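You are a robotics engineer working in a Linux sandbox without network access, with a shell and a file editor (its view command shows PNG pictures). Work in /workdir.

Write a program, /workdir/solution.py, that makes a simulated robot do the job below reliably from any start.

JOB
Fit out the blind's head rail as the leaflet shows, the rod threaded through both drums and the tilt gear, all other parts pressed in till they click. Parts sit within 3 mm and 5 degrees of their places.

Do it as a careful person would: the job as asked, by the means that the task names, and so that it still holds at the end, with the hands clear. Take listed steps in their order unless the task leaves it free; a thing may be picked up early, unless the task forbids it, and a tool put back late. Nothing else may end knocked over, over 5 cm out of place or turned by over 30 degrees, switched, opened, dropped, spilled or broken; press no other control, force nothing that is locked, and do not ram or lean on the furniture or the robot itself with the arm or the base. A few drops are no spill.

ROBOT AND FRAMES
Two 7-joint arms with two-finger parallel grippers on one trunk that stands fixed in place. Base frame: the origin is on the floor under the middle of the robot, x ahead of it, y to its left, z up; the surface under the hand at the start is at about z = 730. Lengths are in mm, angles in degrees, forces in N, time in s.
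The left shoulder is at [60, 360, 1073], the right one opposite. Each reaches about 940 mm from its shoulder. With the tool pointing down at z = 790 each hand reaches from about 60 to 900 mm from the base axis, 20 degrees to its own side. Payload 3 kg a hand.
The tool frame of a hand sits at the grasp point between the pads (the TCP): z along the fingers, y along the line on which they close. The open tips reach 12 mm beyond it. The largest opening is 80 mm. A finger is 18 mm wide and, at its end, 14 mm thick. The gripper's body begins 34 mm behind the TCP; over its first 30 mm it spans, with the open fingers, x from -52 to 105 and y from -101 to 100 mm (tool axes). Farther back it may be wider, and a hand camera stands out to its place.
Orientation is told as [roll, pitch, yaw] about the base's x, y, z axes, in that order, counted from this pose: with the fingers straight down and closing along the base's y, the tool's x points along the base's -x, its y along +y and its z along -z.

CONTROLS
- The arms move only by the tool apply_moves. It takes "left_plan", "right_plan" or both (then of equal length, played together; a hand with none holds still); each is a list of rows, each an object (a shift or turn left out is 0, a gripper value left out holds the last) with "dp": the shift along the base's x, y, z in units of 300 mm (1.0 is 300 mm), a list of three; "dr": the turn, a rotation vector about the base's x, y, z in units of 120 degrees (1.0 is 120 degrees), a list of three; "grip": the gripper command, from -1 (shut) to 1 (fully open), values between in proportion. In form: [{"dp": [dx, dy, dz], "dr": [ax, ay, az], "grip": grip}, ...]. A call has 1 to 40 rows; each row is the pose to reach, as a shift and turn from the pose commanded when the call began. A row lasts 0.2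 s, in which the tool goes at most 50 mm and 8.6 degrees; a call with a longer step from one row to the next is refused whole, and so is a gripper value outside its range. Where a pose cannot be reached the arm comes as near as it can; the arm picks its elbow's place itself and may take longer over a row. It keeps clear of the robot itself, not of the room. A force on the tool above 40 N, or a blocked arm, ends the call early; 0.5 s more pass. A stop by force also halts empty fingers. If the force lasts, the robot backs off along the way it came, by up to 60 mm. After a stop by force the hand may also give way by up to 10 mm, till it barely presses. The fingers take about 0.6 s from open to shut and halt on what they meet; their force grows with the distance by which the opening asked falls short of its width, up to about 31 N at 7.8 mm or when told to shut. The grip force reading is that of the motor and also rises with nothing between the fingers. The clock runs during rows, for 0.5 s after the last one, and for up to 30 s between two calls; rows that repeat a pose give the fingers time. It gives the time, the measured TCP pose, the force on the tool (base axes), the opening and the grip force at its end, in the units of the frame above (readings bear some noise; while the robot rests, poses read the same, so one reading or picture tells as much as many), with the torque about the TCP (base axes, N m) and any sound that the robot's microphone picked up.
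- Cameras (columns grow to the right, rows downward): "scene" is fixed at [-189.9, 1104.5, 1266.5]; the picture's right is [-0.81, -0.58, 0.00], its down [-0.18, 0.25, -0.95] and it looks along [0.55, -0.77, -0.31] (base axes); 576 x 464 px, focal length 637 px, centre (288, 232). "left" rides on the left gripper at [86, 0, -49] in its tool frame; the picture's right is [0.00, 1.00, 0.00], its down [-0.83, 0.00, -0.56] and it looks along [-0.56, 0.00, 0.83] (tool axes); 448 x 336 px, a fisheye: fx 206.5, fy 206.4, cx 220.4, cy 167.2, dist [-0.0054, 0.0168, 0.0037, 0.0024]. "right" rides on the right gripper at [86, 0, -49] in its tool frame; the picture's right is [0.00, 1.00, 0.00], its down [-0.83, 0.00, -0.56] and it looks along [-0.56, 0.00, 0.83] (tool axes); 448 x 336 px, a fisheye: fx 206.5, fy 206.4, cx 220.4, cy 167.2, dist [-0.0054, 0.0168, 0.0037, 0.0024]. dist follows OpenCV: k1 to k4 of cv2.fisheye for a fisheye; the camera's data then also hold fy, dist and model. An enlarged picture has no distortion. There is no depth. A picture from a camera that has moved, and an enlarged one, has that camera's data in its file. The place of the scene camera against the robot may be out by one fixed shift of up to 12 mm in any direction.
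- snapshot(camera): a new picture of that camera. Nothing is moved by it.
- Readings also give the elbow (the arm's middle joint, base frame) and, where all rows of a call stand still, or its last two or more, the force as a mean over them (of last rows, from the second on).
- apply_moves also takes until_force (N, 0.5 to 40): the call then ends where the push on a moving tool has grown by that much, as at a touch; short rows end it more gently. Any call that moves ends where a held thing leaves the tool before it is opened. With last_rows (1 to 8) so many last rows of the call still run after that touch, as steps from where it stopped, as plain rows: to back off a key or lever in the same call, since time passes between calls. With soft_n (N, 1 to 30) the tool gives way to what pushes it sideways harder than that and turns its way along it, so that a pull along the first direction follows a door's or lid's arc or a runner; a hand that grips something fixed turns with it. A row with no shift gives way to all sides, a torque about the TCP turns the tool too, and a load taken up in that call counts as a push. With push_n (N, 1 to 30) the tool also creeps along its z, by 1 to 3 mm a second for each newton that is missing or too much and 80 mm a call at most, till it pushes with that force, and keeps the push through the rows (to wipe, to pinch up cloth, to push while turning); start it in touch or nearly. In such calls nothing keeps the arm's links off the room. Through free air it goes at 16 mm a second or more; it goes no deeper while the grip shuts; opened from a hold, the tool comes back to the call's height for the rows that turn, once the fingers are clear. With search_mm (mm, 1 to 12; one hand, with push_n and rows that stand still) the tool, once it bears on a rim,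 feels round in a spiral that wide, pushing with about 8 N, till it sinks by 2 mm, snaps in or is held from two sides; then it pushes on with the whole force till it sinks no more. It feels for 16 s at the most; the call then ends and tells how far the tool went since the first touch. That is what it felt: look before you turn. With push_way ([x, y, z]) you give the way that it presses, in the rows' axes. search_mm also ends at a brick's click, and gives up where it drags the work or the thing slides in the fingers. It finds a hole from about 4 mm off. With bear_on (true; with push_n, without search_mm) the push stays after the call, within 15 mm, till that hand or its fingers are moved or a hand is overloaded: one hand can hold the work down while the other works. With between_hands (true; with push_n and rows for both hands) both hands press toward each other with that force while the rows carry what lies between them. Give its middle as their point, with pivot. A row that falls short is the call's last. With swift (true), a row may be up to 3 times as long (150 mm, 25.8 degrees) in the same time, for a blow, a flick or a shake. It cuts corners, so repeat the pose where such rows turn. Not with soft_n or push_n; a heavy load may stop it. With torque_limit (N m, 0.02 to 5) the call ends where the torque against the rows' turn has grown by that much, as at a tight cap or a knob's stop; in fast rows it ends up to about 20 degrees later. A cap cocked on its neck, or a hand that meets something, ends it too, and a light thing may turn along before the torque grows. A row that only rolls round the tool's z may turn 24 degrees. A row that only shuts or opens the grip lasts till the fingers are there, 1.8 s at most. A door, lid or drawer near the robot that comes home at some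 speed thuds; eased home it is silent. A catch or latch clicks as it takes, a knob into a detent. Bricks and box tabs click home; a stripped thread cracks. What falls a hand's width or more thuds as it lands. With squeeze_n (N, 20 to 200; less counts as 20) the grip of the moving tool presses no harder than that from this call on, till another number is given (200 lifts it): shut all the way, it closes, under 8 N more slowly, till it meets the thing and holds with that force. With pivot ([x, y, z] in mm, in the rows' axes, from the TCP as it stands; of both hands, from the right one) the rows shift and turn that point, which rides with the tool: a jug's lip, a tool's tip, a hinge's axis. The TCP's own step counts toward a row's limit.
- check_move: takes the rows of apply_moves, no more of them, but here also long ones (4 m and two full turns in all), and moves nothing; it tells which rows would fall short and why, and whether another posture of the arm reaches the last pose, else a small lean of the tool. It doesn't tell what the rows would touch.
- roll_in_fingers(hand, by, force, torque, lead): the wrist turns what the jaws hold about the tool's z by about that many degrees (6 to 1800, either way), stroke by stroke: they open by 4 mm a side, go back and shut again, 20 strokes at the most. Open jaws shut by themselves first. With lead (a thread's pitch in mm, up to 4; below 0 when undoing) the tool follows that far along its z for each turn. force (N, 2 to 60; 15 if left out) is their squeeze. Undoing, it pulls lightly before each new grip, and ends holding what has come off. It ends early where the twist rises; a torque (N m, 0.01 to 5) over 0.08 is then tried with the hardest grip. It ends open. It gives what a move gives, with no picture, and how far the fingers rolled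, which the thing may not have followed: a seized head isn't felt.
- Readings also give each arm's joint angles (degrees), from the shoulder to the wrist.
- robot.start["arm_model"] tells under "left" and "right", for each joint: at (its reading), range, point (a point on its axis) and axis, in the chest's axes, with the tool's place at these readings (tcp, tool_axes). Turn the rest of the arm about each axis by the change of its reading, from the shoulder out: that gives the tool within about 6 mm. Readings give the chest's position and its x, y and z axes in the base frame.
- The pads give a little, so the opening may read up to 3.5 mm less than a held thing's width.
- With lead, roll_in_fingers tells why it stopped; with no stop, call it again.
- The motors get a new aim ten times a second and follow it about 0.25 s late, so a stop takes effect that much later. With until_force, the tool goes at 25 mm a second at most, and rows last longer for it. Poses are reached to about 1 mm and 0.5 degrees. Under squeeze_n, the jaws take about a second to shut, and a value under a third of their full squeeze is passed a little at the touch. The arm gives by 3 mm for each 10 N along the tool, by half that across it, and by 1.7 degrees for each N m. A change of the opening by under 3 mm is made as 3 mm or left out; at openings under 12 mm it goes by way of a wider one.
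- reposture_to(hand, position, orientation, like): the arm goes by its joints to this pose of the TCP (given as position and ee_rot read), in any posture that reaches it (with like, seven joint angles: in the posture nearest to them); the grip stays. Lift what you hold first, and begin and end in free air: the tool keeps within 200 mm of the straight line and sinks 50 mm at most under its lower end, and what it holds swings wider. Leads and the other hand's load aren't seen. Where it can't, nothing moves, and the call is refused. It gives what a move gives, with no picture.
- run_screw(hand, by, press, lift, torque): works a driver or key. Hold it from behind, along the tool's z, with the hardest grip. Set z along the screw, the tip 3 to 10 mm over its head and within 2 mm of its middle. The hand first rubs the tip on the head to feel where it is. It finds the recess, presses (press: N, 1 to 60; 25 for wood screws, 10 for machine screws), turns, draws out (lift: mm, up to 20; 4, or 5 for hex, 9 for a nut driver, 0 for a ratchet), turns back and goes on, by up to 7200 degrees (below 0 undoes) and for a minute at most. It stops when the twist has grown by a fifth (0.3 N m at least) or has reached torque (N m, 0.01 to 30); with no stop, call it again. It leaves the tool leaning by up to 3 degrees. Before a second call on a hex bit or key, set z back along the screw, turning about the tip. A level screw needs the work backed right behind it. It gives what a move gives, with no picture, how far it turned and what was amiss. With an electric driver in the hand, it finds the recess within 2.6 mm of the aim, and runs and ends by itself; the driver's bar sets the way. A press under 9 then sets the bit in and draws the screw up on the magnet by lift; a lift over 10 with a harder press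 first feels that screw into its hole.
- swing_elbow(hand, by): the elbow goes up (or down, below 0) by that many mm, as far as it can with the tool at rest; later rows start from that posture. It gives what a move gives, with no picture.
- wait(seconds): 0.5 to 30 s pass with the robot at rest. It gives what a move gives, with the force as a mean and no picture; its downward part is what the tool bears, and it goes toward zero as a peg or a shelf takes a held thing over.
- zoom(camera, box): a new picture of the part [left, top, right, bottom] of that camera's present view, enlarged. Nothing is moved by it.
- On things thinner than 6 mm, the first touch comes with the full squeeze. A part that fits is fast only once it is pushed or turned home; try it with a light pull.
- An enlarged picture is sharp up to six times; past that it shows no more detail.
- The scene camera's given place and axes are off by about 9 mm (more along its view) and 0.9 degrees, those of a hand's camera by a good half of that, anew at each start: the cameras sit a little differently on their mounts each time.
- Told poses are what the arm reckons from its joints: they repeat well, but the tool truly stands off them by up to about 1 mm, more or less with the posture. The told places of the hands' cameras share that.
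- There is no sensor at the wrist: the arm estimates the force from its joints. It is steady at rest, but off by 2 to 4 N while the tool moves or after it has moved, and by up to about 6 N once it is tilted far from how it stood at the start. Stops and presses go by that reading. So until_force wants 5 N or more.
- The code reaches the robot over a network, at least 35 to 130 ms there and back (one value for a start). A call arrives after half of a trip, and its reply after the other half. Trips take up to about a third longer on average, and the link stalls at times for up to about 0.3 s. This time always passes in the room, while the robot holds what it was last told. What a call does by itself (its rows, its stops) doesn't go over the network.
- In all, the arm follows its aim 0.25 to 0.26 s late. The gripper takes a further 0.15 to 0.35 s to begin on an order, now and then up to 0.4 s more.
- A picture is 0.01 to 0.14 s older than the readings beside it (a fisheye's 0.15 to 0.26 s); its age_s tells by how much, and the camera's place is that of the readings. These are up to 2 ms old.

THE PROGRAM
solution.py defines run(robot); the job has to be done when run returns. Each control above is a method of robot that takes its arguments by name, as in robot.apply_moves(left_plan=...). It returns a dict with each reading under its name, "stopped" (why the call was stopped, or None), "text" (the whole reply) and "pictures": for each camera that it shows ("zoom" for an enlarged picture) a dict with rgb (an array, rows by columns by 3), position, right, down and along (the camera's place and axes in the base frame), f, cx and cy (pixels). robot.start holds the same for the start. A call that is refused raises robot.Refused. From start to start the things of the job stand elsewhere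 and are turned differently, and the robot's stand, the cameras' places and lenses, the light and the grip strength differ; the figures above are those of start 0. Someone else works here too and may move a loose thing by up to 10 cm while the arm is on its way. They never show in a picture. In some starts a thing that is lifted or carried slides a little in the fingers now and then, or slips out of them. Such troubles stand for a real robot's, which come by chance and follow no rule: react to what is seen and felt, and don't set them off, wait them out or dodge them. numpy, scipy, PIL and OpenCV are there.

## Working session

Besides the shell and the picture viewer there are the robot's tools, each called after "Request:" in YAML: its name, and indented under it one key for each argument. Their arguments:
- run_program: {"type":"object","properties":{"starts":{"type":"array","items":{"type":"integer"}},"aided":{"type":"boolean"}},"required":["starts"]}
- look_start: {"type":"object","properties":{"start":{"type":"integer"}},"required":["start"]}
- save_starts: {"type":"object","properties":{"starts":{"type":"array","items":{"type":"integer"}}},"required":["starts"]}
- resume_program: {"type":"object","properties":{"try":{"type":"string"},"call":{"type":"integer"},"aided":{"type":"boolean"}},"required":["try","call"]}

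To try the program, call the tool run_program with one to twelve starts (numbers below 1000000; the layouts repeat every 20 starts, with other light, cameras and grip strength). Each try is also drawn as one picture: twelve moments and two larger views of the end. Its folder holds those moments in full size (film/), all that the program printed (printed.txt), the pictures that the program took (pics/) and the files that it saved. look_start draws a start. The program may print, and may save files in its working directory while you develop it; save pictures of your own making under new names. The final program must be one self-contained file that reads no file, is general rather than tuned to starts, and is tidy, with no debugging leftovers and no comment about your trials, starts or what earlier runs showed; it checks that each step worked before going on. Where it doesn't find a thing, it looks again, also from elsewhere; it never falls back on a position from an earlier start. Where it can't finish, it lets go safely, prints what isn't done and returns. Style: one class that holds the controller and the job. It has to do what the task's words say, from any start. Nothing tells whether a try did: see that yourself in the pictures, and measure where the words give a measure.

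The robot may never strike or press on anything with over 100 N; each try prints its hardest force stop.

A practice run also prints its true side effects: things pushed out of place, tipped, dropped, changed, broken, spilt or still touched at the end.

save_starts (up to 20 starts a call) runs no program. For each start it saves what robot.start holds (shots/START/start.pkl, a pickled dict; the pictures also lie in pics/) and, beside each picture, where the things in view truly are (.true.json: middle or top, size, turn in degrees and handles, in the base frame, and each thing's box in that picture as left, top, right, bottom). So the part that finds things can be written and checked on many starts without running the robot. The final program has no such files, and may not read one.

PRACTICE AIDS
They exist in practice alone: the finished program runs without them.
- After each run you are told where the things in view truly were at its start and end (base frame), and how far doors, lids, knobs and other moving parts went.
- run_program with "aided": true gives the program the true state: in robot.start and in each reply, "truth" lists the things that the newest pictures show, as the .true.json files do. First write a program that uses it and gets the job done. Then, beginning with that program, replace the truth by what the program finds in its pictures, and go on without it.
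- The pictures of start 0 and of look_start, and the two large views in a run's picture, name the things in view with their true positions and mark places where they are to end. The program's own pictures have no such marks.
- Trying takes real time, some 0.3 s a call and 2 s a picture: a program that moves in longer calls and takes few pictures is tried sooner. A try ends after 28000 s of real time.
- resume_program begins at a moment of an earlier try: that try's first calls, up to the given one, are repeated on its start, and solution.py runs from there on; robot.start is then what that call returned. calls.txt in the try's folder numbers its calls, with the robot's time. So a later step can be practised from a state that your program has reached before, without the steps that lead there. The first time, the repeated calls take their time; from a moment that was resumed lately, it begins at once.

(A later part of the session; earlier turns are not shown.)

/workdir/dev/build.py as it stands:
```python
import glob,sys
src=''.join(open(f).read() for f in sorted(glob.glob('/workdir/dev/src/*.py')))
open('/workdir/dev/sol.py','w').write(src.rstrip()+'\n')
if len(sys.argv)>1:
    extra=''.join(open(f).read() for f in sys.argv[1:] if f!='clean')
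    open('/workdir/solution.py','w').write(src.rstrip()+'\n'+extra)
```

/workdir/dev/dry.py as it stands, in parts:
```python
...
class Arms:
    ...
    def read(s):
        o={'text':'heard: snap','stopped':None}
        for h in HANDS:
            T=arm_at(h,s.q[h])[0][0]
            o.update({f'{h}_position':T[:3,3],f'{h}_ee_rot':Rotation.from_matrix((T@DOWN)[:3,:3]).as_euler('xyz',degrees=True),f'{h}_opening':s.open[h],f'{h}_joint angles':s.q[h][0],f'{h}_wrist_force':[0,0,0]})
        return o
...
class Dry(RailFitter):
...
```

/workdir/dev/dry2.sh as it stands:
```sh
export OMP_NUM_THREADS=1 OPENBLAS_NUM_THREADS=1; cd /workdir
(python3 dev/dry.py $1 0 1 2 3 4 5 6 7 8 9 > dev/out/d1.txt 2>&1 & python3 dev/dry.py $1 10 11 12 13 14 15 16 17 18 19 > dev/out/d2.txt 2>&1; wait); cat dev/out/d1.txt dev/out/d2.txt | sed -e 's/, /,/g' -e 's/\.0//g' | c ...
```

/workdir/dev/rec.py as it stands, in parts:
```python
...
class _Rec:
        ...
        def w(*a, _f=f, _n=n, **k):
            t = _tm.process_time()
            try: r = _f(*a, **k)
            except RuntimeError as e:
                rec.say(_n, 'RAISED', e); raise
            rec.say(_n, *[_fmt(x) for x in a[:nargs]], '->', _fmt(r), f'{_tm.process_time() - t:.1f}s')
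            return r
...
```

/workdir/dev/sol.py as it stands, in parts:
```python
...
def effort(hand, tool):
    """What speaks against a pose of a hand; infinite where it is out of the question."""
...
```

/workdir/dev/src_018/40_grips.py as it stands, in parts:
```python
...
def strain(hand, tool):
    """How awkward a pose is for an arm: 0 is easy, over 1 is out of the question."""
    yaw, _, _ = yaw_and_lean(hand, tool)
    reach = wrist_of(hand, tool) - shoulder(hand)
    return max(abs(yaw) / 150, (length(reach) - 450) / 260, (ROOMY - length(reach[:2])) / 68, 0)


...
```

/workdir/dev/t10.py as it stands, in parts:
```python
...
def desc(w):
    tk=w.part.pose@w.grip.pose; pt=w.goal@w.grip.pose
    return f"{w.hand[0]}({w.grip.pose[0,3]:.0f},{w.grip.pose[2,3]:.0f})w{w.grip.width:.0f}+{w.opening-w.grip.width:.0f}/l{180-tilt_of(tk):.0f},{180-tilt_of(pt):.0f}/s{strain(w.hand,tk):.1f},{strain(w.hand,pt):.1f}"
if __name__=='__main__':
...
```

```bash
cd /workdir; sed -n 260,500p dev/src/60_steps.py; cat dev/dry.py dev/run_job.py dev/rec.py
```

```text
    def fit(self, kind, y):
        if self.placed:
            self.make_fast(self.look_over(self.placed.part))
            return
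        way = self.way_into_rail(kind, y)
        self.pick(way)
        self.seat(way.goal)
        self.make_fast(way.hand)

    # ---- threading the rod

    def tip_of(self, rod):
        """The rod's leading end: off the line of the drums in x and z, and along the rail in y."""
        return carry(inverse(self.place_in_rail('rod', 0)) @ rod.pose, (0, ROD_HALF, 0))

    def is_threaded(self, rod):
        """Whether the rod runs into the first drum."""
        x, y, z = carry(inverse(rod.pose) @ self.place_in_rail('rod', DRUM_MOUTHS[0]), (0, 0, 0))
        return np.hypot(x, z) < 6 and abs(y) < ROD_HALF - 2

    def measure_rod(self, rod, y):
        """Corrects the loose rod's pose from the side and from over that y of it, where the right hand then waits."""
        others, spot = self.around(rod), carry(rod.pose, (0, y, 0))
        self.look_at('right', carry(rod.pose, (0, -70, 0)), 200, heading(rod.pose[:, 0]), 58)
        side, rear = self.zoom('right', spot, 110), self.zoom('right', carry(rod.pose, (0, -ROD_HALF, 0)), 70)
        take = rod.pose @ rod_grip(y).pose
        self.travel('right', raised(take @ pose((0, 0, -APPROACH))), [take], opening=30)
        views = [side, rear, self.zoom('right', carry(rod.pose, (0, y - 40, 0)), 110)]
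        moves = box(range(-12, 13, 3), (0,), range(-21, 40, 3))
        turns = [pose(turn=(pitch, 0, yaw)) for pitch in np.arange(-9, 10, 1.5) for yaw in (-3, -1.5, 0, 1.5, 3)]
        place = rod_on_colour([rod.pose @ pose(move) @ turn for move in moves for turn in turns], views)
        place = refine(rod.shape, place, views, (4, 0, 4, 2, 0, 2), others, (5, 3, 2, 1), slack=0.4)
        if agreement(rod.shape, place, views, others) < 0.45:
            self.forget(rod)
            raise RuntimeError('it is no longer where it was found')
        rod.pose = place @ pose((0, rod_end(rear, place, -1), 0))

    def take_rod(self):
        """Grips the rod with the right hand: a little behind its middle, or farther back once it is in both drums."""
        rod = self.loose_part('rod')
        if rod.pose[:3, 1] @ self.rail.pose[:3, 1] < 0:
            rod.pose = rod.pose @ pose(turn=(0, 0, 180))
        y = LAST_GRIP_Y if self.is_threaded(rod) and self.tip_of(rod)[1] > DRUM_MOUTHS[1] + 15 else FIRST_GRIP_Y
        self.measure_rod(rod, y)
        options = [(rod.pose @ pose(turn=(0, roll, 0)), rod_grip(y, ROD_GRIP_HEIGHT + lift), opening)
                   for lift in (0, 1.5, 3) for roll in (0, 15, 30, -15, -30) for opening in (24, 15)]
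        rooms = [min(room_for('right', place @ grip.pose, opening, self.around(rod)), 1.5) for place, grip, opening in options]
        if max(rooms) < 0:
            raise RuntimeError('there is no room to take it')
        rod.pose, grip, opening = options[int(np.argmax(rooms))]
        self.move('right', raised(rod.pose @ grip.pose @ pose((0, 0, -APPROACH))), opening=opening)
        self.grasp('right', rod, grip, opening)

    def rod_tool(self, tip, rise=0.0):
        """The right hand's pose that holds the rod on the line of the drums, its leading end at that y of the rail."""
        return shifted(self.place_in_rail('rod', tip - ROD_HALF), (0, 0, rise)) @ inverse(self.held.pose)

    def carry_rod(self, tip, rise=0.0, swing=(0, 0, 0), force=GUARD):
        """Moves the held rod gently, swung a little about the fingers if asked; tells whether it got there."""
        arrived = self.follow({'right': [self.rod_tool(tip, rise) @ pose(turn=swing)]}, step=3 if force > GUARD else 5, until_force=force)
        if self.opening('right') < 3:
            raise RuntimeError('it has slipped out of the fingers')
        return arrived

    def feed_rod(self, mouth, swing, force):
        """Feeds the rod's end into a funnel and draws it back if it catches; tells whether it went in."""
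        self.carry_rod(mouth - 10, swing=swing)
        self.trim('right', self.rod_tool(mouth - 10) @ pose(turn=swing))
        if self.carry_rod(mouth + 27, swing=swing, force=force):
            return True
        self.carry_rod(mouth - 20)
        return False

    def watch_rod(self, tip):
        """Puts the left camera where it sees that y of the rail from the side, well away from the right arm."""
        place = self.place_in_rail('rod', tip)
        beyond, before = (viewing(carry(place, (x, 150, 205)), 0, heading(place[:, 0]), dip) for x, dip in ((150, 95), (-150, 80)))
        self.glide('left', beyond if most_leeway('left', [beyond], self.obstacles()) > EASY else before, opening=0)

    def sight_rod(self):
        """Measures the held rod against the rail, from behind and from the side; gives its end's distance from the line."""
        rod, tool = self.load(), self.tool('right')
        points = {'right': carry(tool, (-25, 0, 20)), 'left': carry(rod.pose, (0, ROD_HALF - 30, 0))}
        views = [self.zoom(hand, point, 85) for hand, point in points.items()]
        moves = [self.register(view, point) for view, point in zip(views, points.values())]
        between_pads = inverse(rod_grip(*inverse(self.held.pose)[1:3, 3]).pose)
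        places = [moves[0] @ tool @ pose(turn=(0, pivot, 0)) @ between_pads for pivot in np.arange(-15, 15.1, 0.25)]
        place = rod_on_colour(places, views[1:])
        place = place @ pose((0, rod_end(views[1], place, 1), 0))
        place = refine(rod.shape, place, views[1:], (0, 2, 1, 1, 0, 0), self.around(), (3, 2, 1))
        place = refine(rod.shape, place, views, (0.2, 2, 1, 1, 0, 0.1), self.around(), (1.5, 1, 1), slack=0.2)
        if agreement(rod.shape, place, views[1:], self.around()) < 0.3:
            raise RuntimeError('it does not show where it is held')
        self.held.pose = inverse(tool) @ place
        return length(self.tip_of(self.load())[::2])

    def enter_drum(self, mouth):
        """Aims the rod's end at a drum by sight and feeds it in, aiming anew each time that it catches."""
        self.watch_rod(mouth - 20)
        for swing in SWINGS[:6]:
            for _ in range(3):
                self.carry_rod(mouth - 20)
                off = self.sight_rod()
                if off > 12 and mouth > DRUM_MOUTHS[0]:
                    raise RuntimeError('it has gone past the first drum instead of through it')
                if off < 1.5:
                    break
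            if self.feed_rod(mouth, swing, GUARD):
                return
        raise RuntimeError('its end does not go into the drum')

    def regrip_rod(self):
        """Slides the fingers back along the threaded rod and grips it there."""
        rod, grip = self.load(), rod_grip(LAST_GRIP_Y)
        rod.pose = self.place_in_rail('rod', self.tip_of(rod)[1] - ROD_HALF)
        self.set_opening('right', 15)
        self.held = None
        self.loose.append(rod)
        if not self.follow({'right': [rod.pose @ grip.pose]}, until_force=GUARD) or not self.close_on('right', rod, grip):
            self.withdraw('right', 15)
            raise RuntimeError('the fingers did not get hold of it again')

    def threaded_tip(self, expected):
        """Where along the rail the threaded rod's leading end is, by where the right camera sees its rear end."""
        place = self.place_in_rail('rod', expected - ROD_HALF)
        rear = carry(place, (0, 15 - ROD_HALF, 0))
        view = self.zoom('right', rear, 70)
        self.register(view, rear)
        return expected + rod_end(view, place, -1)

    def push_rod_home(self):
        """Pushes the rod on through the gear to its place and lets go of it."""
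        if self.tip_of(self.load())[1] < GEAR_MOUTH + 20:
            if not any(self.feed_rod(GEAR_MOUTH, swing, FEED + more) for more, swing in enumerate(SWINGS)):
                raise RuntimeError('its end does not go into the gear')
        self.carry_rod(ROD_HALF - 6, force=FEED)
        for _ in range(4):
            expected = self.tip_of(self.load())[1]
            tip = self.threaded_tip(expected)
            self.held.pose = self.held.pose @ pose((0, tip - expected, 0))
            if abs(tip - ROD_HALF) < 1:
                break
            self.carry_rod(ROD_HALF, force=FEED)
        self.withdraw('right', 15)

    def check_drums(self):
        """Makes sure that both drums still lie in their cradles; one that doesn't has to be fitted anew."""
        for drum in [part for part in self.fitted if part.name == 'drum']:
            if not self.is_home(drum, may_press=True):
                self.fitted = [part for part in self.fitted if part is not drum]
                self.lost = drum
                self.steps.insert(0, ('drum', round(self.along_rail(drum))))
                raise RuntimeError('a drum has come out of its cradle')

    def thread_rod(self):
        """Feeds the rod in from the lock's end, through both drums and the gear, in two strokes."""
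        if self.mishaps and not self.is_threaded(self.loose_part('rod')):
            self.check_drums()
        self.take_rod()
        if not self.is_threaded(self.load()):
            strokes = [self.rod_tool(DRUM_MOUTHS[0] - 20), self.rod_tool(DRUM_MOUTHS[1] + 30)]
            self.glide('right', shifted(strokes[0], (0, 0, 45)), strokes)
            self.watch_rod(DRUM_MOUTHS[0] - 20)
            self.sight_rod()
            self.carry_rod(DRUM_MOUTHS[0] - 20, rise=30)
            self.enter_drum(DRUM_MOUTHS[0])
        if self.tip_of(self.load())[1] < DRUM_MOUTHS[1] + 15:
            self.enter_drum(DRUM_MOUTHS[1])
            self.park('left')
            self.regrip_rod()
        self.push_rod_home()
        self.look_at('right', self.place_in_rail('rod', -ROD_HALF)[:3, 3], 190, heading(self.rail.pose[:, 0]), 68)
        off = self.threaded_tip(ROD_HALF) - ROD_HALF
        rod = make_thing(SHAPES['rod'], self.place_in_rail('rod', off), 'rod')
        if abs(off) > 2.2:
            self.loose.append(rod)
            raise RuntimeError('it is not home')
        self.fitted.append(rod)

    # ---- the job

    def do_step(self, kind, y):
        """Does one step of the leaflet. After mishaps it first frees the hand, and finds the part anew."""
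        if self.held:
            self.free_hand()
        if kind == 'rod':
            self.thread_rod()
            return
        if self.mishaps > 1:
            self.loose = [part for part in self.loose if part.name != kind]
        self.fit(kind, y)

    def do_steps(self):
        """Takes the steps in their order, starting one over after a mishap."""
        failures = Counter()
        while self.steps:
            kind, y = step = self.steps[0]
            self.mishaps = failures[step]
            if self.mishaps > 6:
                raise RuntimeError(f'the {NAMES[kind]} could not be fitted')
            try:
                self.do_step(kind, y)
                self.steps.remove(step)
            except RuntimeError as trouble:
                print(f'{NAMES[kind]}: {trouble}')
                failures[step] += 1

    def inspect(self):
        """Looks over the fitted rail from left to right; gives the kinds of the parts that are out of place."""
        parts = sorted(self.fitted, key=self.along_rail, reverse=True)
        return [part.name for part in parts if not self.is_home(part, may_press=part.name not in ROUND)]

    def clear_hands(self):
        """Lets go of anything still held, on the board if nothing better works, and parks both hands."""
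        if self.held:
            with contextlib.suppress(RuntimeError, self.robot.Refused):
                self.free_hand()
        with contextlib.suppress(RuntimeError, self.robot.Refused):
            if self.held:
                hand = self.held.hand
                self.follow({hand: [shifted(self.tool(hand), (0, 0, -150))]}, until_force=GUARD)
                self.withdraw(hand, self.held.width + RELEASE)
            for hand in HANDS if self.board else ():
                self.park(hand)

    def work(self):
        faults = []
        try:
            self.prepare()
            self.do_steps()
            faults = self.inspect()
        except (RuntimeError, self.robot.Refused) as trouble:
            print(f'Stopped: {trouble}')
        self.clear_hands()
        undone = [NAMES[kind] for kind in faults + [kind for kind, _ in self.steps]]
        print('Not done: ' + ', '.join(undone) if undone else 'The head rail is fitted out.')


def run(robot):
    RailFitter(robot).work()
"""Kinematic dry run of the whole job with true places. usage: dry.py [rand] starts..."""
import sys,time
sys.path.insert(0,'/workdir/dev')
from t10 import *
import sol
from sol import *
class Arms:
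    class Refused(Exception): pass
    def __init__(s,start,fx):
        s.q={h:np.array([start[f'{h}_joint angles']]) for h in HANDS}; s.open={h:80. for h in HANDS}; s.obs=[t for t in fx if t.name in('leaflet','table')]
        s.worst=(1,''); s.leaps=0; s.tag=''; s.job=None; s.start=s.read(); s.low={}
    def read(s):
        o={'text':'heard: snap','stopped':None}
        for h in HANDS:
            T=arm_at(h,s.q[h])[0][0]
            o.update({f'{h}_position':T[:3,3],f'{h}_ee_rot':Rotation.from_matrix((T@DOWN)[:3,:3]).as_euler('xyz',degrees=True),f'{h}_opening':s.open[h],f'{h}_joint angles':s.q[h][0],f'{h}_wrist_force':[0,0,0]})
        return o
    def note(s,h):
        l=leeway(h,s.q[h],s.obs)[0]
        if l<0.3 and l<s.low.get(s.tag,(1,))[0]: s.low[s.tag]=(round(float(l),2),h[0],s.q[h][0].round().astype(int).tolist())
    def apply_moves(s,**kw):
        for h in HANDS:
            T0=arm_at(h,s.q[h])[0][0]
            for r in kw.get(h+'_plan',[]):
                T=pose(turn=np.array(r.get('dr',[0,0,0]))*120)@T0; T[:3,3]=T0[:3,3]+np.array(r.get('dp',[0,0,0]))*300
                s.q[h]=solved(h,s.q[h],T,3); s.note(h)
                if 'grip' in r: s.open[h]=max((r['grip']+1)*40,s.job.want if r['grip']==-1 else 0)
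        return s.read()
    def reposture_to(s,hand,position,orientation,like):
        T=pose(position,Rotation.from_euler('xyz',orientation,degrees=True).as_rotvec(degrees=True))@DOWN
        q=solved(hand,np.array([like],float),T,6); L=arm_at(hand,np.linspace(s.q[hand][0],q[0],9))[0][:,2,3]; s.sink=max(getattr(s,'sink',0),L[[0,-1]].min()-L.min()); s.big=getattr(s,'big',0)+(np.abs(q-s.q[hand]).max()>35); s.q[hand]=q; s.leaps+=1; s.note(hand); return s.read()
class Dry(RailFitter):
    want=0
    def snapshot(s,h): pass
    def zoom(s,*a): pass
    def prepare(s):
        s.robot.tag='prep'
        s.overview(pose((420,-50,BOARD_Z)),80)
        s.fixtures=s.fx[:4]; s.board,s.rail,s.rests,s.table=s.fixtures
        for hand in HANDS:
            aim=np.array([0,120.*SIDE[hand],8]); bearing=heading(carry(s.rail.pose,aim)-shoulder(hand))
            for turn,dip in ((0, 90), (70 * SIDE[hand], 60), (0, 60), (-90 * SIDE[hand], 60)): s.look_at(hand,carry(s.rail.pose,aim),215,bearing+turn,dip)
    def survey(s,k):
        for shift,dip in (((0,0,0),76),((-60,90,-40),70),((60,-110,-40),90))[:3 if s.deep else 1]:
            s.overview(s.board.pose@pose(shift),dip); s.fixtures=s.fx
        s.loose=s.all
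    def confirm(s,h,p): pass
    def close_on(s,h,p,g): s.want=g.width; return super().close_on(h,p,g)
    def look_in_hand(s,against=None): pass
    def press(s,h,force=0): s.follow({h:[shifted(s.tool(h),(0,0,-4))]})
    def misfit(s,h,p): return 0
    def sight_rod(s): return 0
    def threaded_tip(s,e): return e
    def rearrange(s,p,n):
        r=super().rearrange(p,n)
        if r: s.out.append(f'MOVE {p.name}')
        return r
    def choose(s,ways):
        w=super().choose(ways)
        if w and w.grip.cost>0.6 and w.goal[0,3]<s.rail.pose[0,3]+5 and abs(w.goal[0,3]-s.rail.pose[0,3])<5: s.out.append(w.part.name+desc(w))
        return w
    def do_step(s,k,y):
        s.robot.tag=f'{k}{y}'; super().do_step(k,y)
    def inspect(s): s.robot.tag='inspect'; return super().inspect()
sol.rod_on_colour=lambda places,views: places[0]@inverse(pose((-12,0,-21))@pose(turn=(-9,0,-3)))
sol.refine=lambda shape,place,*a,**k: place
sol.agreement=lambda *a,**k: 1
sol.rod_end=lambda *a: 0
def run1(s,rng=None):
    fx,loose=world(s)
    if rng:
        for t in loose:
            if t.name in('lock','gear','cradle','plug','brace') and rng.random()<0.4 and tilt_of(t.pose)<3:
                for _ in range(30):
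                    c=middle_of(t)+(*rng.uniform(-70,70,2),0); loc=carry(inverse(fx[0].pose),c); on=abs(loc[0])<120 and abs(loc[1])<365; off=abs(loc[0])>195 or abs(loc[1])>440
                    P=resting(t.shape,pose(turn=(0,0,rng.uniform(0,360))),c,BOARD_Z if on else TABLE_Z)
                    if (on or off and loc[0]>0) and clearance(carry(P,t.shape.skin),[o for o in fx+loose if o is not t and o.name not in('board','table')])>11: t.pose=P; break
    start=pickle.load(open(f'/workdir/shots/{s}/start.pkl','rb'))
    R=Arms(start,fx); job=Dry(R); R.job=job; job.fx=fx; job.all=loose; job.out=[]; job.deep=s%2
    seen=Counter(t.name for t in loose); keep=[]
    for k,y in job.steps:
        if seen[k]>0: keep.append((k,y)); seen[k]-=1
    job.steps=keep; t0=time.time()
    sol.print=lambda *a: job.out.append(' '.join(a)) if 'fitted out' not in a[0] else 0
    job.work()
    print(s,fx[0].pose[:2,3].round().tolist(),f'{time.time()-t0:.0f}s leaps {R.leaps} big {getattr(R,"big",0)} sink {getattr(R,"sink",0):.0f}','; '.join(job.out)[:300],R.low or '',flush=True)
if __name__=='__main__':
    a=sys.argv[1:]; rng=None
    if a[0].startswith('rand'): rng=np.random.default_rng(int(a[0][4:] or 0)); a=a[1:]
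    for s in map(int,a): run1(s,rng)
def _state(job):
    th = lambda L: [(t.name, t.pose) for t in L]
    lens = {h: {k: v for k, v in vars(w).items() if k in ('eye', 'tool', 'lens', 'centre', 'focal')} for h, w in job.lenses.items()}
    return dict(mounts=job.mounts, casts=job.casts, things=[(t.name, t.pose, 0) for t in job.fixtures], loose=th(job.loose), fitted=th(job.fitted), steps=list(job.steps), lenses=lens)
def _restore(job, st):
    mk = lambda L: [make_thing(SHAPES[t[0]], np.array(t[1]), t[0]) for t in L]
    job.mounts, job.casts, job.steps = st['mounts'], st['casts'], st['steps']
    job.fixtures, job.loose, job.fitted = mk(st['things']), mk(st['loose']), mk(st['fitted'])
    job.board, job.rail, job.rests, job.table = job.fixtures[:4]
    job.lenses = {h: SimpleNamespace(rgb=np.zeros((336, 448, 3), np.uint8), **w) for h, w in st['lenses'].items()}
    job.prepare = lambda: None
    if st.get('readings'): job.readings = st['readings']
def run(robot):
    import builtins, traceback
    rec = _Rec(robot); job = RailFitter(rec); states = {}
    if '_RESUME' in globals(): _restore(job, _pk.loads(_RESUME))
    def say(*a): builtins.print(*a); rec.say('PRINT', *a)
    globals()['print'] = say
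    _trace(rec, globals(), ['identify'], 2); _trace(rec, globals(), ['likely_spots', 'best_fit', 'rod_end', 'leaflet_from', 'rod_from'], 0)
    _trace(rec, job, ['calibrate', 'register', 'misfit', 'choose', 'confirm', 'push_home', 'rearrange', 'free_hand', 'take_rod', 'inspect', 'threaded_tip'], 0)
    look = job.look_in_hand
    def look2(**k):
        before = job.held.pose; look(**k); rec.say('in hand', job.held.part.name, 'moved by', _fmt(pose(-job.held.part.shape.middle) @ inverse(before) @ job.held.pose @ pose(job.held.part.shape.middle)))
    job.look_in_hand = look2
    sight = job.sight_rod
    def sight2():
        off = sight(); rec.say('sight_rod tip', _fmt(job.tip_of(job.load())), 'held', _fmt(inverse(job.held.pose))); return off
    job.sight_rod = sight2
    survey = job.survey
    def survey2(kinds):
        survey(kinds)
        for t in job.loose: rec.say('FOUND', t.name, _fmt(middle_of(t)), _fmt(turn_of(t.pose)), _fmt(getattr(t, 'score', 0)))
    job.survey = survey2
    step = job.do_step
    def step2(kind, y):
        states[len(rec.log) - 1] = _pk.loads(_pk.dumps({**_state(job), 'readings': {k: v for k, v in job.readings.items() if k not in ('pictures', 'truth')}}))
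        rec.say('STEP', kind, y)
        if globals().get('_STOP') == kind: raise RuntimeError('practice ends here')
        return step(kind, y)
    job.do_step = step2
    try: _BODY(job, rec) if "_BODY" in globals() else job.work()
    except Exception as e: rec.say(traceback.format_exc()); builtins.print('CRASH', repr(e)[:200])
    finally:
        _pk.dump({**_state(job), 'states': states}, open('state.pkl', 'wb')); rec.dump()


# ---- development recorder
import pickle as _pk, time as _tm
_LIMIT = 1500
class _Rec:
    def __init__(s, robot):
        s._r = robot; s.start = robot.start; s.Refused = robot.Refused; s.log = []; s.f = open('log.txt', 'w'); s.t0 = _tm.time()
        s._keep('start', {}, robot.start); s.truth = {}; s.t = 0
    def _keep(s, name, kw, o):
        o = dict(o); P = {}
        for k, p in (o.get('pictures') or {}).items():
            p = dict(p); p['rgb'] = cv2.imencode('.png', np.asarray(p['rgb'], np.uint8))[1]; P[k] = p
        o['pictures'] = P
        s.log.append((name, kw, o))
    def say(s, *a):
        s.f.write(f'[{len(s.log) - 1}] ' + ' '.join(map(str, a)) + '\n'); s.f.flush()
    def __getattr__(s, name):
        def call(**kw):
            if s.t > _LIMIT: raise TimeoutError('practice time is over')
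            try: o = getattr(s._r, name)(**kw)
            except s.Refused as e:
                s.log.append((name, kw, dict(refused=str(e)))); s.say('REFUSED', name, str(e)[:300]); raise
            s._keep(name, kw, o)
            if name == 'swing_elbow': s.say('  SWING', kw, o[kw['hand'] + '_joint angles'], o['text'][-300:].replace('\n', ' | '))
            if name == 'reposture_to': s.say('  reposture', kw['hand'], o[kw['hand'] + '_joint angles'], o['stopped'])
            if name in ('apply_moves', 'wait'):
                s.t = o['t']
                ex = [l for l in o['text'].split('\n') if l.startswith('heard') or 'out of reach' in l]
                for h in ('left', 'right'):
                    if h + '_plan' in kw:
                        op = {k: v for k, v in kw.items() if not k.endswith('_plan')}
                        s.say(f"  t{o['t']} {h[0].upper()} n{len(kw[h + '_plan'])} p{o[h + '_position']} r{o[h + '_ee_rot']} F{o[h + '_wrist_force']} o{o[h + '_opening']}", op or '', ex or '', (o['stopped'] or '').replace('the force on the tool', 'force')[:110])
            elif name == 'check_move': s.say('  check', o['text'][:400].replace('\n', ' | '))
            return o
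        return call
    def dump(s):
        _pk.dump(s.log, open('calls.pkl', 'wb')); s.say('real', round(_tm.time() - s.t0), 'sim', s.t)
def _fmt(x):
    if isinstance(x, np.ndarray) and x.shape == (4, 4): return f'<{x[:3, 3].round(1).tolist()} {turn_of(x).round(1).tolist()}>'
    if isinstance(x, np.ndarray): return str(x.round(2).tolist()) if x.size < 12 else '[..]'
    if isinstance(x, (float, np.floating)): return f'{x:.2f}'
    if isinstance(x, (list, tuple)): return '(' + ', '.join(_fmt(i) for i in x) + ')' if len(x) < 8 else '(..)'
    if isinstance(x, SimpleNamespace):
        if hasattr(x, 'rgb'): return 'view'
        if hasattr(x, 'planes'): return next(k for k, v in SHAPES.items() if v is x)
        return '{' + ' '.join(f'{k}={_fmt(v)}' for k, v in vars(x).items() if k not in ('views', 'shape', 'part', 'goal')) + '}'
    if isinstance(x, dict): return '{..}'
    return str(x)
def _trace(rec, holder, names, nargs=2):
    for n in names:
        f = holder.get(n) if isinstance(holder, dict) else getattr(holder, n, None)
        if f is None: continue
        def w(*a, _f=f, _n=n, **k):
            t = _tm.process_time()
            try: r = _f(*a, **k)
            except RuntimeError as e:
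                rec.say(_n, 'RAISED', e); raise
            rec.say(_n, *[_fmt(x) for x in a[:nargs]], '->', _fmt(r), f'{_tm.process_time() - t:.1f}s')
            return r
        if isinstance(holder, dict): holder[n] = w
        else: setattr(holder, n, w)
```

```bash
cd /workdir; cat dev/src/30_vision.py
```

```text
# ---------------------------------------------------------------- matching shapes to pictures

SLACK = 0.8


def project(view, points):
    """Pixel positions of points of the base frame."""
    x, y, z = ((np.asarray(points, float) - view.eye[:3, 3]) @ view.eye[:3, :3]).T
    if view.lens is None:
        scale = 1 / np.maximum(z, 1e-3)
    else:
        radius = np.maximum(np.hypot(x, y), 1e-9)
        angle = np.arctan2(radius, z)
        scale = angle * np.polyval([*view.lens[::-1], 1], angle ** 2) / radius
    return np.stack([view.centre[0] + view.focal[0] * x * scale, view.centre[1] + view.focal[1] * y * scale], -1)


def in_frame(view, pixels, margin=3):
    inside = np.all((pixels > margin) & (pixels < np.array(view.rgb.shape[1::-1]) - 1 - margin), axis=-1)
    return inside if view.lens is None else inside & (np.linalg.norm(pixels - view.centre, axis=-1) < 1.05 * view.focal[0])


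def pixels_per_mm(view, point):
    return view.focal[0] / length(point - view.eye[:3, 3])


def sample(image, pixels):
    """The image's values at an array (rows by columns by 2) of pixel positions."""
    return cv2.remap(image, np.asarray(pixels, np.float32), None, cv2.INTER_LINEAR)


def edge_tensor(rgb):
    """The colour gradient's products (xx, xy, yy), in units of the picture's grain."""
    smooth = cv2.GaussianBlur(rgb.astype(np.float32), (0, 0), 1.0)
    gx, gy = (cv2.Sobel(smooth, -1, *order, scale=1 / 8) for order in ((1, 0), (0, 1)))
    tensor = np.dstack([(gx * gx).sum(2), (gx * gy).sum(2), (gy * gy).sum(2)])
    grain = np.sqrt(np.percentile(tensor[..., 0] + tensor[..., 2], 40))
    return tensor / np.float32(1.2 + 1.5 * grain) ** 2


def edge_strength(tensor, nx, ny):
    """The strength of edges that run square to the direction (nx, ny)."""
    xx, xy, yy = np.moveaxis(tensor, -1, 0)
    across = xx * nx * nx + 2 * xy * nx * ny + yy * ny * ny
    return np.sqrt(np.maximum(across - 3 * (xx + yy - across), 0))


def outline(shape, place, view, others=(), every=1):
    """The edge points of a shape that show in a view, their pixels, pixel normals and weights."""
    eye = view.eye[:3, 3]
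    point, tangent, one, other = shape.edges[::every].transpose(1, 0, 2)
    toward = carry(inverse(place), eye) - point
    front, back = np.sum(one * toward, axis=1) > 0, np.sum(other * toward, axis=1) > 0
    rim = front != back
    shown = rim | (front & shape.sharp[::every])
    point, tangent, rim = point[shown], tangent[shown], rim[shown]
    pixels = project(view, carry(place, point))
    run = project(view, carry(place, point + tangent)) - pixels
    size = np.linalg.norm(run, axis=1)
    shown = in_frame(view, pixels) & (size > 0.3 * pixels_per_mm(view, carry(place, shape.middle)))
    for thing in [make_thing(shape, place), *others]:
        shown[shown] = ~hidden(thing, carry(place, point[shown]), eye)
    normals = run[shown, ::-1] * (1, -1) / size[shown, None]
    return point[shown], pixels[shown], normals, np.where(rim[shown], 1.0, 0.35)


def edges_near(view, pixels, normals, reach):
    """Offsets along the normals, and how clearly an edge lies at each (0 to 1)."""
    offsets = np.arange(-np.ceil(reach) - 1, np.ceil(reach) + 2)
    tensor = sample(view.tensor, pixels[:, None] + offsets[:, None] * normals[:, None])
    strength = edge_strength(tensor, normals[:, :1], normals[:, 1:])
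    before, here, after = strength[:, :-2], strength[:, 1:-1], strength[:, 2:]
    peak = (here > before) & (here >= after) & (here > 0.7)
    exact = offsets[1:-1] + 0.5 * (before - after) / np.minimum(before - 2 * here + after, -1e-6)
    return exact, np.where(peak, here / (here + 1.5), 0)


def support(shape, place, view, others=()):
    """The weight of the shape's edge points that have an edge in the picture, and of all that show."""
    _, pixels, normals, weights = outline(shape, place, view, [*view.blinds, *others])
    if len(pixels) == 0:
        return np.zeros(2)
    tolerance = max(1.2, 0.6 * pixels_per_mm(view, carry(place, shape.middle)))
    offsets, clearness = edges_near(view, pixels, normals, tolerance + 1)
    found = np.max(clearness * (np.abs(offsets) < tolerance), axis=1)
    return np.array([weights @ np.minimum(2 * found, 1), weights.sum()])


def agreement(shape, place, views, others=()):
    """The share of the shape's edges that the pictures bear out."""
    places = [refine(shape, place, [view], (SLACK,) * 3 + (0,) * 3, others, (2, 1)) for view in views] if views[1:] else [place]
    found, shown = sum(support(shape, own, view, others) for own, view in zip(places, views))
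    return found / (shown + 3)


def fit_edges(sightings, spread, reaches, start=None):
    """The numbers that lay shapes' edges on those of the pictures.

    A sighting is (shape, view, placed, others): placed(numbers) is the shape's pose and the others
    may hide it. spread tells how far from zero each number is expected; reaches, how far (mm)
    edges are sought in each round.
    """
    numbers = np.zeros(len(spread)) if start is None else np.array(start, float)
    prior = np.diag(1 / np.square(np.maximum(spread, 1e-3)))
    for reach in reaches:
        lines = []
        for shape, view, placed, others in sightings:
            place = placed(numbers)
            points, pixels, normals, weights = outline(shape, place, view, others)
            if len(points) < 5:
                continue
            scale = pixels_per_mm(view, carry(place, points.mean(0)))
            width = max(reach * scale, 2.0)
            slopes = [np.sum((project(view, carry(placed(numbers + step), points)) - pixels) * normals, axis=1) * 100
                      for step in np.eye(len(numbers)) / 100]
            lines.append((np.transpose(slopes), *edges_near(view, pixels, normals, width),
                          weights / ((0.8 * scale) ** 2 + 2), width))
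        change = np.zeros(len(numbers))
        for narrowing in (0.6, 0.5, 0.4, 0.35):
            matrix, target = prior.copy(), -prior @ numbers
            for slopes, offsets, clearness, weights, width in lines:
                belief = clearness * np.exp(-0.5 * ((offsets - (slopes @ change)[:, None]) / (narrowing * width)) ** 2)
                best = np.arange(len(belief)), belief.argmax(axis=1)
                weighted = slopes.T * belief[best] * weights
                matrix += weighted @ slopes
                target += weighted @ offsets[best]
            change = np.linalg.solve(matrix, target)
        numbers = numbers + change
    return numbers


def refine(shape, place, views, spread, others=(), reaches=(4, 2, 1), slack=SLACK):
    """A pose improved by edges. spread: its doubt along and about its own axes, at its middle.

    Of several views each may be out by the slack, as the arm stands a little off its told pose.
    """
    centred, back = place @ pose(shape.middle), pose(-shape.middle)

    def placed(numbers, own=slice(0)):
        return centred @ pose(numbers[:3] + numbers[own].reshape(-1, 3).sum(0), numbers[3:6]) @ back

    sightings = [(shape, view, lambda n, k=k: placed(n, slice(6 + 3 * k, 9 + 3 * k)), [*view.blinds, *others])
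                 for k, view in enumerate(views)]
    return placed(fit_edges(sightings, [*spread] + [slack] * 3 * len(views) * (len(views) > 1), reaches))


def best_fit(shape, places, views, spread, others=(), reaches=(4, 2, 1)):
    """Of several poses, each refined, the one that the pictures bear out best, and how well."""
    fits = [refine(shape, place, views, spread, others, reaches) for place in places]
    return max(((fit, agreement(shape, fit, views, others)) for fit in fits), key=lambda pair: pair[1])


# ---------------------------------------------------------------- colours

TINTS = {  # log(red / green), log(blue / green), their spreads, and the range of brightness
    'board': (-0.45, -0.23, 0.20, 0.16, 0, 255),
    'table': (0.17, -0.27, 0.13, 0.15, 70, 255),
    'lock': (0.55, -0.42, 0.22, 0.26, 15, 190),
    'gear': (0.07, -0.02, 0.13, 0.11, 0, 85),
    'plug': (0.04, -0.08, 0.08, 0.08, 105, 255),
    'cradle': (0.04, 0.00, 0.10, 0.09, 30, 205),
    'drum': (0.08, -0.25, 0.10, 0.13, 110, 255),
    'brace': (-0.60, 0.55, 0.40, 0.35, 0, 255),
    'rod': (0.15, -0.95, 0.22, 0.45, 30, 255),
    'leaflet': (0.05, -0.05, 0.06, 0.06, 150, 255),
}


def tints(rgb):
    logs = np.log(cv2.GaussianBlur(rgb.astype(np.float32), (0, 0), 0.8) + 6)
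    return logs[..., ::2] - logs[..., 1:2]


def likeness(view, kind):
    """For each pixel, how much it has the colour of that kind of thing (0 to 1)."""
    if kind not in view.colours:
        red, blue, red_spread, blue_spread, darkest, brightest = TINTS[kind]
        off = np.sum(np.square((tints(view.rgb) - view.cast - (red, blue)) / (red_spread, blue_spread)), axis=2)
        grey = view.rgb.mean(axis=2)
        lit = np.clip((grey - darkest) / 20 + 1, 0, 1) * np.clip((brightest - grey) / 20 + 1, 0, 1)
        view.colours[kind] = (lit / (1 + off ** 3 / 3)).astype(np.float32)
    return view.colours[kind]


def cast_of(view):
    """A camera's colour cast, from the green of the board."""
    green = tints(view.rgb)[likeness(view, 'board') > 0.8]
    return np.median(green, axis=0) - TINTS['board'][:2] if len(green) > 500 else np.zeros(2)


# ---------------------------------------------------------------- searching

SURE = 0.76


def seen_from_above(view, image, xs, ys, z):
    """An image of a view laid on the level z, with rows along x and columns along y."""
    grid = np.stack(np.broadcast_arrays(xs[:, None], ys, z), -1)
    return sample(image.astype(np.float32), project(view, grid.reshape(-1, 3)).reshape(len(xs), len(ys), 2))


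def search(shape, places, shifts, views, others=(), kind=None, cell=2.0, keep=8):
    """The best of the given poses, each moved by the best of the shifts, by edges and colour."""
    anchor = carry(places[0], shape.middle)
    inside = shape.middle + 0.9 * (shape.skin[::max(1, len(shape.skin) // 40)] - shape.middle)
    scores = np.zeros((len(places), len(shifts)))
    for view in views:
        zoom = min(1.0, 1 / (cell * pixels_per_mm(view, anchor)))
        moves = np.round((project(view, anchor + shifts) - project(view, [anchor])) * zoom).astype(int)
        pad = np.abs(moves).max()
        grow = np.ones((2 * int(1 / zoom) + 1,) * 2, np.uint8)
        layers = [cv2.dilate(edge_strength(view.tensor, np.cos(a), np.sin(a)).astype(np.float32), grow)
                  for a in np.arange(12) * np.pi / 12]
        layers = [layer / (layer + 2) for layer in layers] + ([likeness(view, kind)] if kind else [])
        layers = np.array([cv2.resize(cv2.GaussianBlur(layer, (0, 0), 0.7 / zoom), None, fx=zoom, fy=zoom,
                                      interpolation=cv2.INTER_AREA) for layer in layers])
        windows = sliding_window_view(np.pad(layers, ((0, 0), (pad, pad), (pad, pad))), (2 * pad + 1,) * 2, (1, 2))
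        corner = np.array(layers.shape[:0:-1]) - 1
        for score, place in zip(scores, places):
            _, pixels, normals, weights = outline(shape, place, view, others, every=2)
            bins = np.round(np.arctan2(normals[:, 1], normals[:, 0]) / np.pi * 12).astype(int) % 12
            weights = weights / (weights.sum() + 3)
            if kind:
                pixels = np.vstack([pixels, project(view, carry(place, inside))])
                bins = np.append(bins, [12] * len(inside))
                weights = np.append(weights, [0.5 / len(inside)] * len(inside))
            columns, rows = np.clip(((pixels + 0.5) * zoom).astype(int), 0, corner).T
            total = np.tensordot(weights.astype(np.float32), windows[bins, rows, columns], 1)
            score += total[moves[:, 1] + pad, moves[:, 0] + pad]
    return [shifted(places[i], shifts[scores[i].argmax()]) for i in np.argsort(-scores.max(axis=1))[:keep]]


def shift_grid(span, step, levels=(0,)):
    side = np.arange(-span, span + step / 2, step)
    return box(side, side, levels)


def board_from(views):
    """The pose of the green board, from its outline on its own level; None if it doesn't show."""
    xs, ys = np.arange(0, 1100, 4.0), np.arange(-900, 900, 4.0)
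    green = np.max([seen_from_above(view, likeness(view, 'board'), xs, ys, BOARD_Z) for view in views], axis=0) > 0.5
    green = cv2.morphologyEx(green.astype(np.uint8), cv2.MORPH_OPEN, np.ones((3, 3), np.uint8))
    count, labels, stats, _ = cv2.connectedComponentsWithStats(cv2.dilate(green, np.ones((5, 5), np.uint8)))
    if count < 2:
        return None
    rows, columns = np.nonzero(green & (labels == 1 + stats[1:, cv2.CC_STAT_AREA].argmax()))
    middle, sides, turn = cv2.minAreaRect(np.column_stack([xs[rows], ys[columns]]).astype(np.float32))
    if np.any(np.abs(np.sort(sides) - (SHAPES['board'].high - SHAPES['board'].low)[:2]) > 40):
        return None
    turn += 90 * (sides[0] > sides[1])
    return pose((*middle, BOARD_Z), (0, 0, (turn + 90) % 180 - 90))


def plan_view(views, kind, xs, ys, z, known=()):
    """For each view, where on the level z it shows that kind's colour; NaN where it shows a known thing."""
    grid, layers = box(xs, ys, (z,)), []
    for view in views:
        eye = view.eye[:3, 3]
        shown = in_frame(view, project(view, grid))
        for thing in [*view.blinds, *known]:
            foot = min(z, carry(thing.pose, thing.shape.corners)[:, 2].min() + 1)
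            shown[shown] = ~hidden(thing, eye + (grid[shown] - eye) * (eye[2] - foot) / (eye[2] - z), eye)
        shown = cv2.erode(shown.reshape(len(xs), len(ys)).astype(np.uint8), np.ones((3, 3), np.uint8))
        layers.append(np.where(shown, seen_from_above(view, likeness(view, kind), xs, ys, z), np.nan))
    return np.array(layers, np.float32)


def most(layers):
    return np.nan_to_num(np.fmax.reduce(layers))


def area_round(board, margin, step):
    corners = carry(board.pose, board.shape.pieces[0])
    return [np.arange(corners[:, k].min() - margin, corners[:, k].max() + margin, step) for k in (0, 1)]


def beyond_edge(board, points):
    """How far points lie outside the board's outline."""
    return (np.abs(carry(inverse(board.pose), points)[..., :2]) - board.shape.high[:2]).max(axis=-1)


def likely_spots(views, kind, board, known, number):
    """The spots where something unknown stands on the board or the table, those of that kind's colour first."""
    xs, ys = area_round(board, 170, 5.0)
    z = BOARD_Z + 10
    beyond = beyond_edge(board, box(xs, ys, (z,))).reshape(len(xs), len(ys))
    green, wood = (plan_view(views, name, xs, ys, z) for name in ('board', 'table'))
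    ground = np.minimum(green + wood * (beyond > -22), 1)
    colour = plan_view(views, kind, xs, ys, z, known)
    unknown = 1 - ground + 0 * colour
    nearest = np.argmin([np.abs(ys - view.eye[1, 3]) for view in views], axis=0)
    standing = np.nan_to_num(np.fmin.reduce(unknown) + np.choose(nearest, unknown)) * (0.3 + most(colour)) / 2
    explained = np.maximum(most(ground), 0.9 * np.isnan(colour).all(axis=0), dtype=np.float32)
    radius = np.hypot(*np.mgrid[-14:15, -14:15]) * 5.0
    inside, ring = (np.float32(mask / mask.sum()) for mask in (radius < 21, (radius > 45) & (radius < 70)))
    score = cv2.filter2D(standing, -1, inside) * np.clip(2.5 * cv2.filter2D(explained, -1, ring) - 1, 0, 1) ** 2
    score, spots = cv2.GaussianBlur(score / (1 + np.maximum(beyond / 60, 0) ** 2), (0, 0), 1), []
    while len(spots) < number and score.max() > 0.015:
        row, column = np.unravel_index(score.argmax(), score.shape)
        spots.append(np.array([xs[row], ys[column], z]))
        cv2.circle(score, (int(column), int(row)), 8, 0, -1)
    return spots


def lying_turns(kind):
    """The ways that a part may lie, in groups from the most to the least likely."""
    flat = [(0, 0, 0)] if kind == 'drum' else [(90, 0, 0), (0, 90, 0), (0, 180, 0)]
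    heights = 1 - (np.arange(260) + 0.5) / 130
    slanted = [np.degrees(np.arccos(z)) * np.array([np.cos(2.4 * k), np.sin(2.4 * k), 0])
               for k, z in enumerate(heights) if np.cos(2.4 * k) > 0]
    for tilts, step in (([(0, 0, 0)], 6), (flat, 9), (slanted[:20], 13), (slanted[20:], 15)):
        yield [pose(turn=(0, 0, yaw)) @ pose(turn=tilt) for tilt in tilts
               for yaw in range(0, 360 if np.any(tilt) else 180, step)]


def resting(shape, turn, spot, level):
    """The pose with that turn whose middle is over the spot and whose lowest corner is on the level."""
    middle = carry(turn, shape.middle)
    return shifted(turn, (spot[0] - middle[0], spot[1] - middle[1], level - carry(turn, shape.corners)[:, 2].min()))


def colour_share(kind, place, views, others=()):
    """How much of a part's picture has the part's colour."""
    shape, values = SHAPES[kind], [0.0]
    points = carry(place, shape.middle + 0.9 * (shape.skin[::3] - shape.middle))
    for view in views:
        shown = in_frame(view, project(view, points))
        for thing in [*view.blinds, *others]:
            shown[shown] = ~hidden(thing, points[shown], view.eye[:3, 3])
        if shown.any():
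            values += list(sample(likeness(view, kind), project(view, points[shown])[None])[0])
    return float(np.mean(values))


def shows_colour(view, kind, spot):
    """Whether a patch of that kind's colour shows near the spot."""
    patch = max(3, round(12 * pixels_per_mm(view, spot)))
    pixels = project(view, spot + shift_grid(24, 6, (-15, 5, 25)))
    return sample(cv2.blur(likeness(view, kind), (patch, patch)), pixels[None]).max() > 0.35


def footing(shape, place, others):
    """The gap between a part and what it lies on, and whether its middle is over the places where they touch."""
    points = carry(place, shape.skin)
    gaps = np.min([depths(thing.shape, carry(inverse(thing.pose), points)).min(axis=1)
                   for thing in others if thing.name != 'rests'], axis=0)
    feet, angles = points[gaps < gaps.min() + 5] - carry(place, shape.middle), np.arange(16) * np.pi / 8
    return gaps.min(), (feet[:, :2] @ [np.cos(angles), np.sin(angles)]).max(axis=0).min() > -3


def identify(kind, spot, levels, views, others, groups=3):
    """The pose of a part of that kind on one of the levels near the spot, and how well the views bear it out."""
    shape, best = SHAPES[kind], (None, 0.0)
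    if not any(shows_colour(view, kind, spot) for view in views):
        return best
    shifts = shift_grid(33, 2.2, (0,) if groups < 4 else range(0, 45, 9))
    for turns, level in itertools.product(itertools.islice(lying_turns(kind), groups), levels):
        places = search(shape, [resting(shape, turn, spot, level) for turn in turns], shifts, views,
                        kind=kind, keep=5 + len(turns) // 50)
        place, score = best_fit(shape, places, views, (4, 4, 4, 6, 6, 6), others, (6, 4, 3, 2, 1.5, 1))
        gap, steady = footing(shape, place, others)
        score -= 0.1 * (not steady) + 0.01 * max(abs(gap) - 3, 0)
        if score > best[1] + 0.03 and abs(gap) < 9 and colour_share(kind, place, views, others) > 0.3:
            best = place, score
        if best[1] > SURE and level == levels[-1]:
            break
    if best[1] and kind in LOOK_ALIKE:
        twin = min((best[0] @ pose(shape.middle, (0, roll, 0)) @ pose(-shape.middle) for roll in LOOK_ALIKE[kind]), key=tilt_of)
        if tilt_of(twin) < 20:
            upright = best_fit(shape, [twin], views, (3,) * 6, others, (3, 2, 1.5, 1))
            best = (upright[0], max(upright[1], best[1])) if upright[1] > best[1] - 0.15 else best
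    return best


def leaflet_from(views, board):
    """The pose of the leaning leaflet, from the foot of its white sheet, and how clear that is."""
    xs, ys = area_round(board, 450, 5.0)
    white, table = (most(plan_view(views, name, xs, ys, TABLE_Z)) for name in ('leaflet', 'table'))
    x, y = np.mgrid[-56:57, -56:57] * 5.0
    best = (-1.0, None)
    for yaw in np.radians(np.arange(-45, 46, 2)):
        ahead, aside = x * np.cos(yaw) + y * np.sin(yaw), np.abs(y * np.cos(yaw) - x * np.sin(yaw))
        sheet = (ahead > 0) & (ahead < 35) & (aside < 210)
        around = (ahead > -35) & (ahead < 25) & (aside < 260) & ~sheet
        score = cv2.filter2D(white - table, -1, np.float32(sheet / sheet.sum() - around / around.sum()))
        row, column = np.unravel_index(score.argmax(), score.shape)
        best = max(best, (score.max(), pose((xs[row], ys[column], TABLE_Z), (0, 0, np.degrees(yaw)))), key=lambda b: b[0])
    return refine(SHAPES['leaflet'], best[1], views, (5, 10, 0, 0, 0, 2), [board], (16, 10, 6, 4)), best[0]


def rod_from(views, board, known):
    """The pose of the level rod, from the longest line of its colour; None if there is none."""
    xs, ys = area_round(board, 170, 3.0)
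    z = BOARD_Z + 15
    rows, columns = np.nonzero(most(plan_view(views, 'rod', xs, ys, z, known)) > 0.4)
    points, best = np.column_stack([xs[rows], ys[columns]]), (0, None)
    for yaw in range(-90, 90) if len(points) else ():
        turn = pose(turn=(0, 0, yaw))
        across, along = (points @ turn[:2, :2]).T
        counts, lines = np.histogram(across, np.arange(across.min() - 3, across.max() + 9, 3))
        near = np.abs(across - lines[np.convolve(counts, (1, 1, 1), 'same').argmax()] - 1.5) < 6
        near &= np.abs(along - np.median(along[near])) < ROD_HALF + 60
        filled = len(np.unique(along[near] // 10)) + near.sum() / 100
        if filled > best[0]:
            best = filled, turn @ pose((across[near].mean(), np.percentile(along[near], (1, 99)).mean(), z))
    return best[1] if best[0] > 24 else None


def rod_on_colour(places, views):
    """Of many poses of the rod, the one whose axis has most of the rod's colour in the views."""
    places = np.array(places)
    points = places[:, None, :3, 3] + np.linspace(-ROD_HALF, ROD_HALF, 50)[:, None] * places[:, None, :3, 1]
    scores = 0
    for view in views:
        colour = cv2.GaussianBlur(likeness(view, 'rod'), (0, 0), 4)
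        scores += sample(colour, project(view, points.reshape(-1, 3)).reshape(len(places), -1, 2)).mean(axis=1)
    return places[scores.argmax()]


def rod_end(view, place, end):
    """How much farther along the rod's y the view shows that end of it (1 or -1) than the pose has it."""
    tip = carry(place, (0, end * ROD_HALF, 0))
    across = np.cross(place[:3, 1], tip - view.eye[:3, 3])
    steps, sides = np.arange(-45, 45, 0.25), np.arange(-10, 10.1, 0.25)
    points = tip + end * steps[:, None, None] * place[:3, 1] + sides[:, None] * across / length(across)
    strip = sample(view.rgb.astype(np.float32), project(view, points.reshape(-1, 3)).reshape(len(steps), len(sides), 2))
    yellow = strip[..., :2].min(axis=2) - strip[..., 2]
    yellow -= np.maximum(*(np.median(yellow[:, side * sides > 5], axis=1, keepdims=True) for side in (-1, 1)))
    along, aside = np.mgrid[-48:49, -24:25] * 0.25
    outside = np.maximum(along, np.abs(aside) - np.minimum(1 - 0.38 * along, 3.2))
    steps, allowed = steps[48:-48], 0
    for width, weights, ceiling in ((12.0, np.abs(aside) < 3.2, 35), (1.2, along > -7, 65)):
        inner, outer = (weights * (side * outside > 0) * (np.abs(outside) < width) for side in (-1, 1))
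        kernel = np.float32(inner / inner.sum() - outer / outer.sum())
        scores = cv2.matchTemplate(np.clip(yellow, 0, ceiling), kernel, cv2.TM_CCORR)
        best = steps[np.argmax(scores.max(axis=1) + allowed)]
        allowed = np.where(np.abs(steps - best) < 3, 0, -np.inf)
    return end * best


def settle(kind, place, views, others):
    """A found pose made exact by laying the part flat on the board or the table, if the views allow that."""
    shape = SHAPES[kind]
    if kind in ROUND:
        place = rolled_upright(shape, place)
    upright = np.arange(3) == np.abs(place[2, :3]).argmax()
    up = place[:3, :3] @ (upright * np.sign(place[2, :3]))
    tilt, axis = angle_between(up, (0, 0, 1)), np.cross(up, (0, 0, 1))
    turn = pose(turn=axis * tilt / max(length(axis), 1e-9)) @ shifted(place, -place[:3, 3])
    levels = [resting(shape, turn, carry(place, shape.middle), level) for level in (TABLE_Z, BOARD_Z)]
    level = min(levels, key=lambda one: abs(carry(one, shape.middle)[2] - carry(place, shape.middle)[2]))
    off = length(carry(level, shape.middle) - carry(place, shape.middle))
    if tilt > 20 or off > 12:
        return place
    level = refine(shape, level, views, (*(3 * ~upright), *(3 * upright)), others, (5, 3, 2, 1, 1)[2 * (off < 3):])
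    gap, steady = footing(shape, level, others)
    fits = agreement(shape, level, views, others) > agreement(shape, place, views, others) - 0.12
    return level if max(tilt, off) < 5 or (fits and steady and gap > -2) else place


def rolled_upright(shape, place):
    """The same pose of a round thing, rolled about its axis so that its z points as far up as it can."""
    roll = np.degrees(np.arctan2(place[2, 0], place[2, 2]))
    return place @ pose(shape.middle, (0, roll, 0)) @ pose(-shape.middle)
```

```bash
cd /workdir; python3 - <<'E'
import re
s=open('dev/t10.py').read()
s=s.replace("/s{strain(w.hand,tk):.1f},{strain(w.hand,pt):.1f}","/e{effort(w.hand,tk):.1f},{effort(w.hand,pt):.1f}")
open('dev/t10.py','w').write(s)
s=open('dev/dry.py').read()
s=s.replace("class Dry(RailFitter):","    def swing_elbow(s,hand,by): return s.read()\nclass Dry(RailFitter):")
open('dev/dry.py','w').write(s)
E
python3 dev/build.py; time bash dev/dry2.sh; nproc
```

```text
0 [420,67] 15s leaps 18 big 0 sink 9 MOVE lock 
1 [470,17] 9s leaps 4 big 0 sink 0  
2 [420,-83] 11s leaps 19 big 0 sink 12  
3 [470,17] 12s leaps 3 big 0 sink 0  
4 [470,-83] 24s leaps 7 big 0 sink 3 MOVE gear; MOVE gear 
5 [420,17] 15s leaps 21 big 0 sink 12  
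6 [420,-33] 14s leaps 18 big 0 sink 12  
7 [520,-133] 18s leaps 0 big 0 sink 0 MOVE gear; MOVE gear 
8 [470,-83] 14s leaps 0 big 0 sink 0  
9 [420,-33] 16s leaps 20 big 0 sink 13  
10 [570,-83] 10s leaps 0 big 0 sink 0  
11 [470,67] 14s leaps 4 big 0 sink 0  
12 [420,-33] 13s leaps 25 big 0 sink 13  
13 [420,17] 19s leaps 21 big 0 sink 12 MOVE lock; gearl(0,47)w34+10/l12,12/e0.1,0.1 
14 [470,-33] 11s leaps 4 big 0 sink 0  
15 [470,-33] 14s leaps 3 big 0 sink 0  
16 [470,17] 16s leaps 4 big 0 sink 0 MOVE cradle 
17 [420,-33] 24s leaps 15 big 0 sink 13 MOVE plug 
18 [420,67] 17s leaps 25 big 0 sink 9  
19 [570,17] 15s leaps 0 big 0 sink 0  
2
real	2m32.984s
user	5m1.790s
sys	0m0.351s
```

```bash
cd /workdir; python3 dev/build.py dev/rec.py dev/run_job.py; cp -r dev/src dev/src_020; wc -l solution.py
```

```text
2011 solution.py
```

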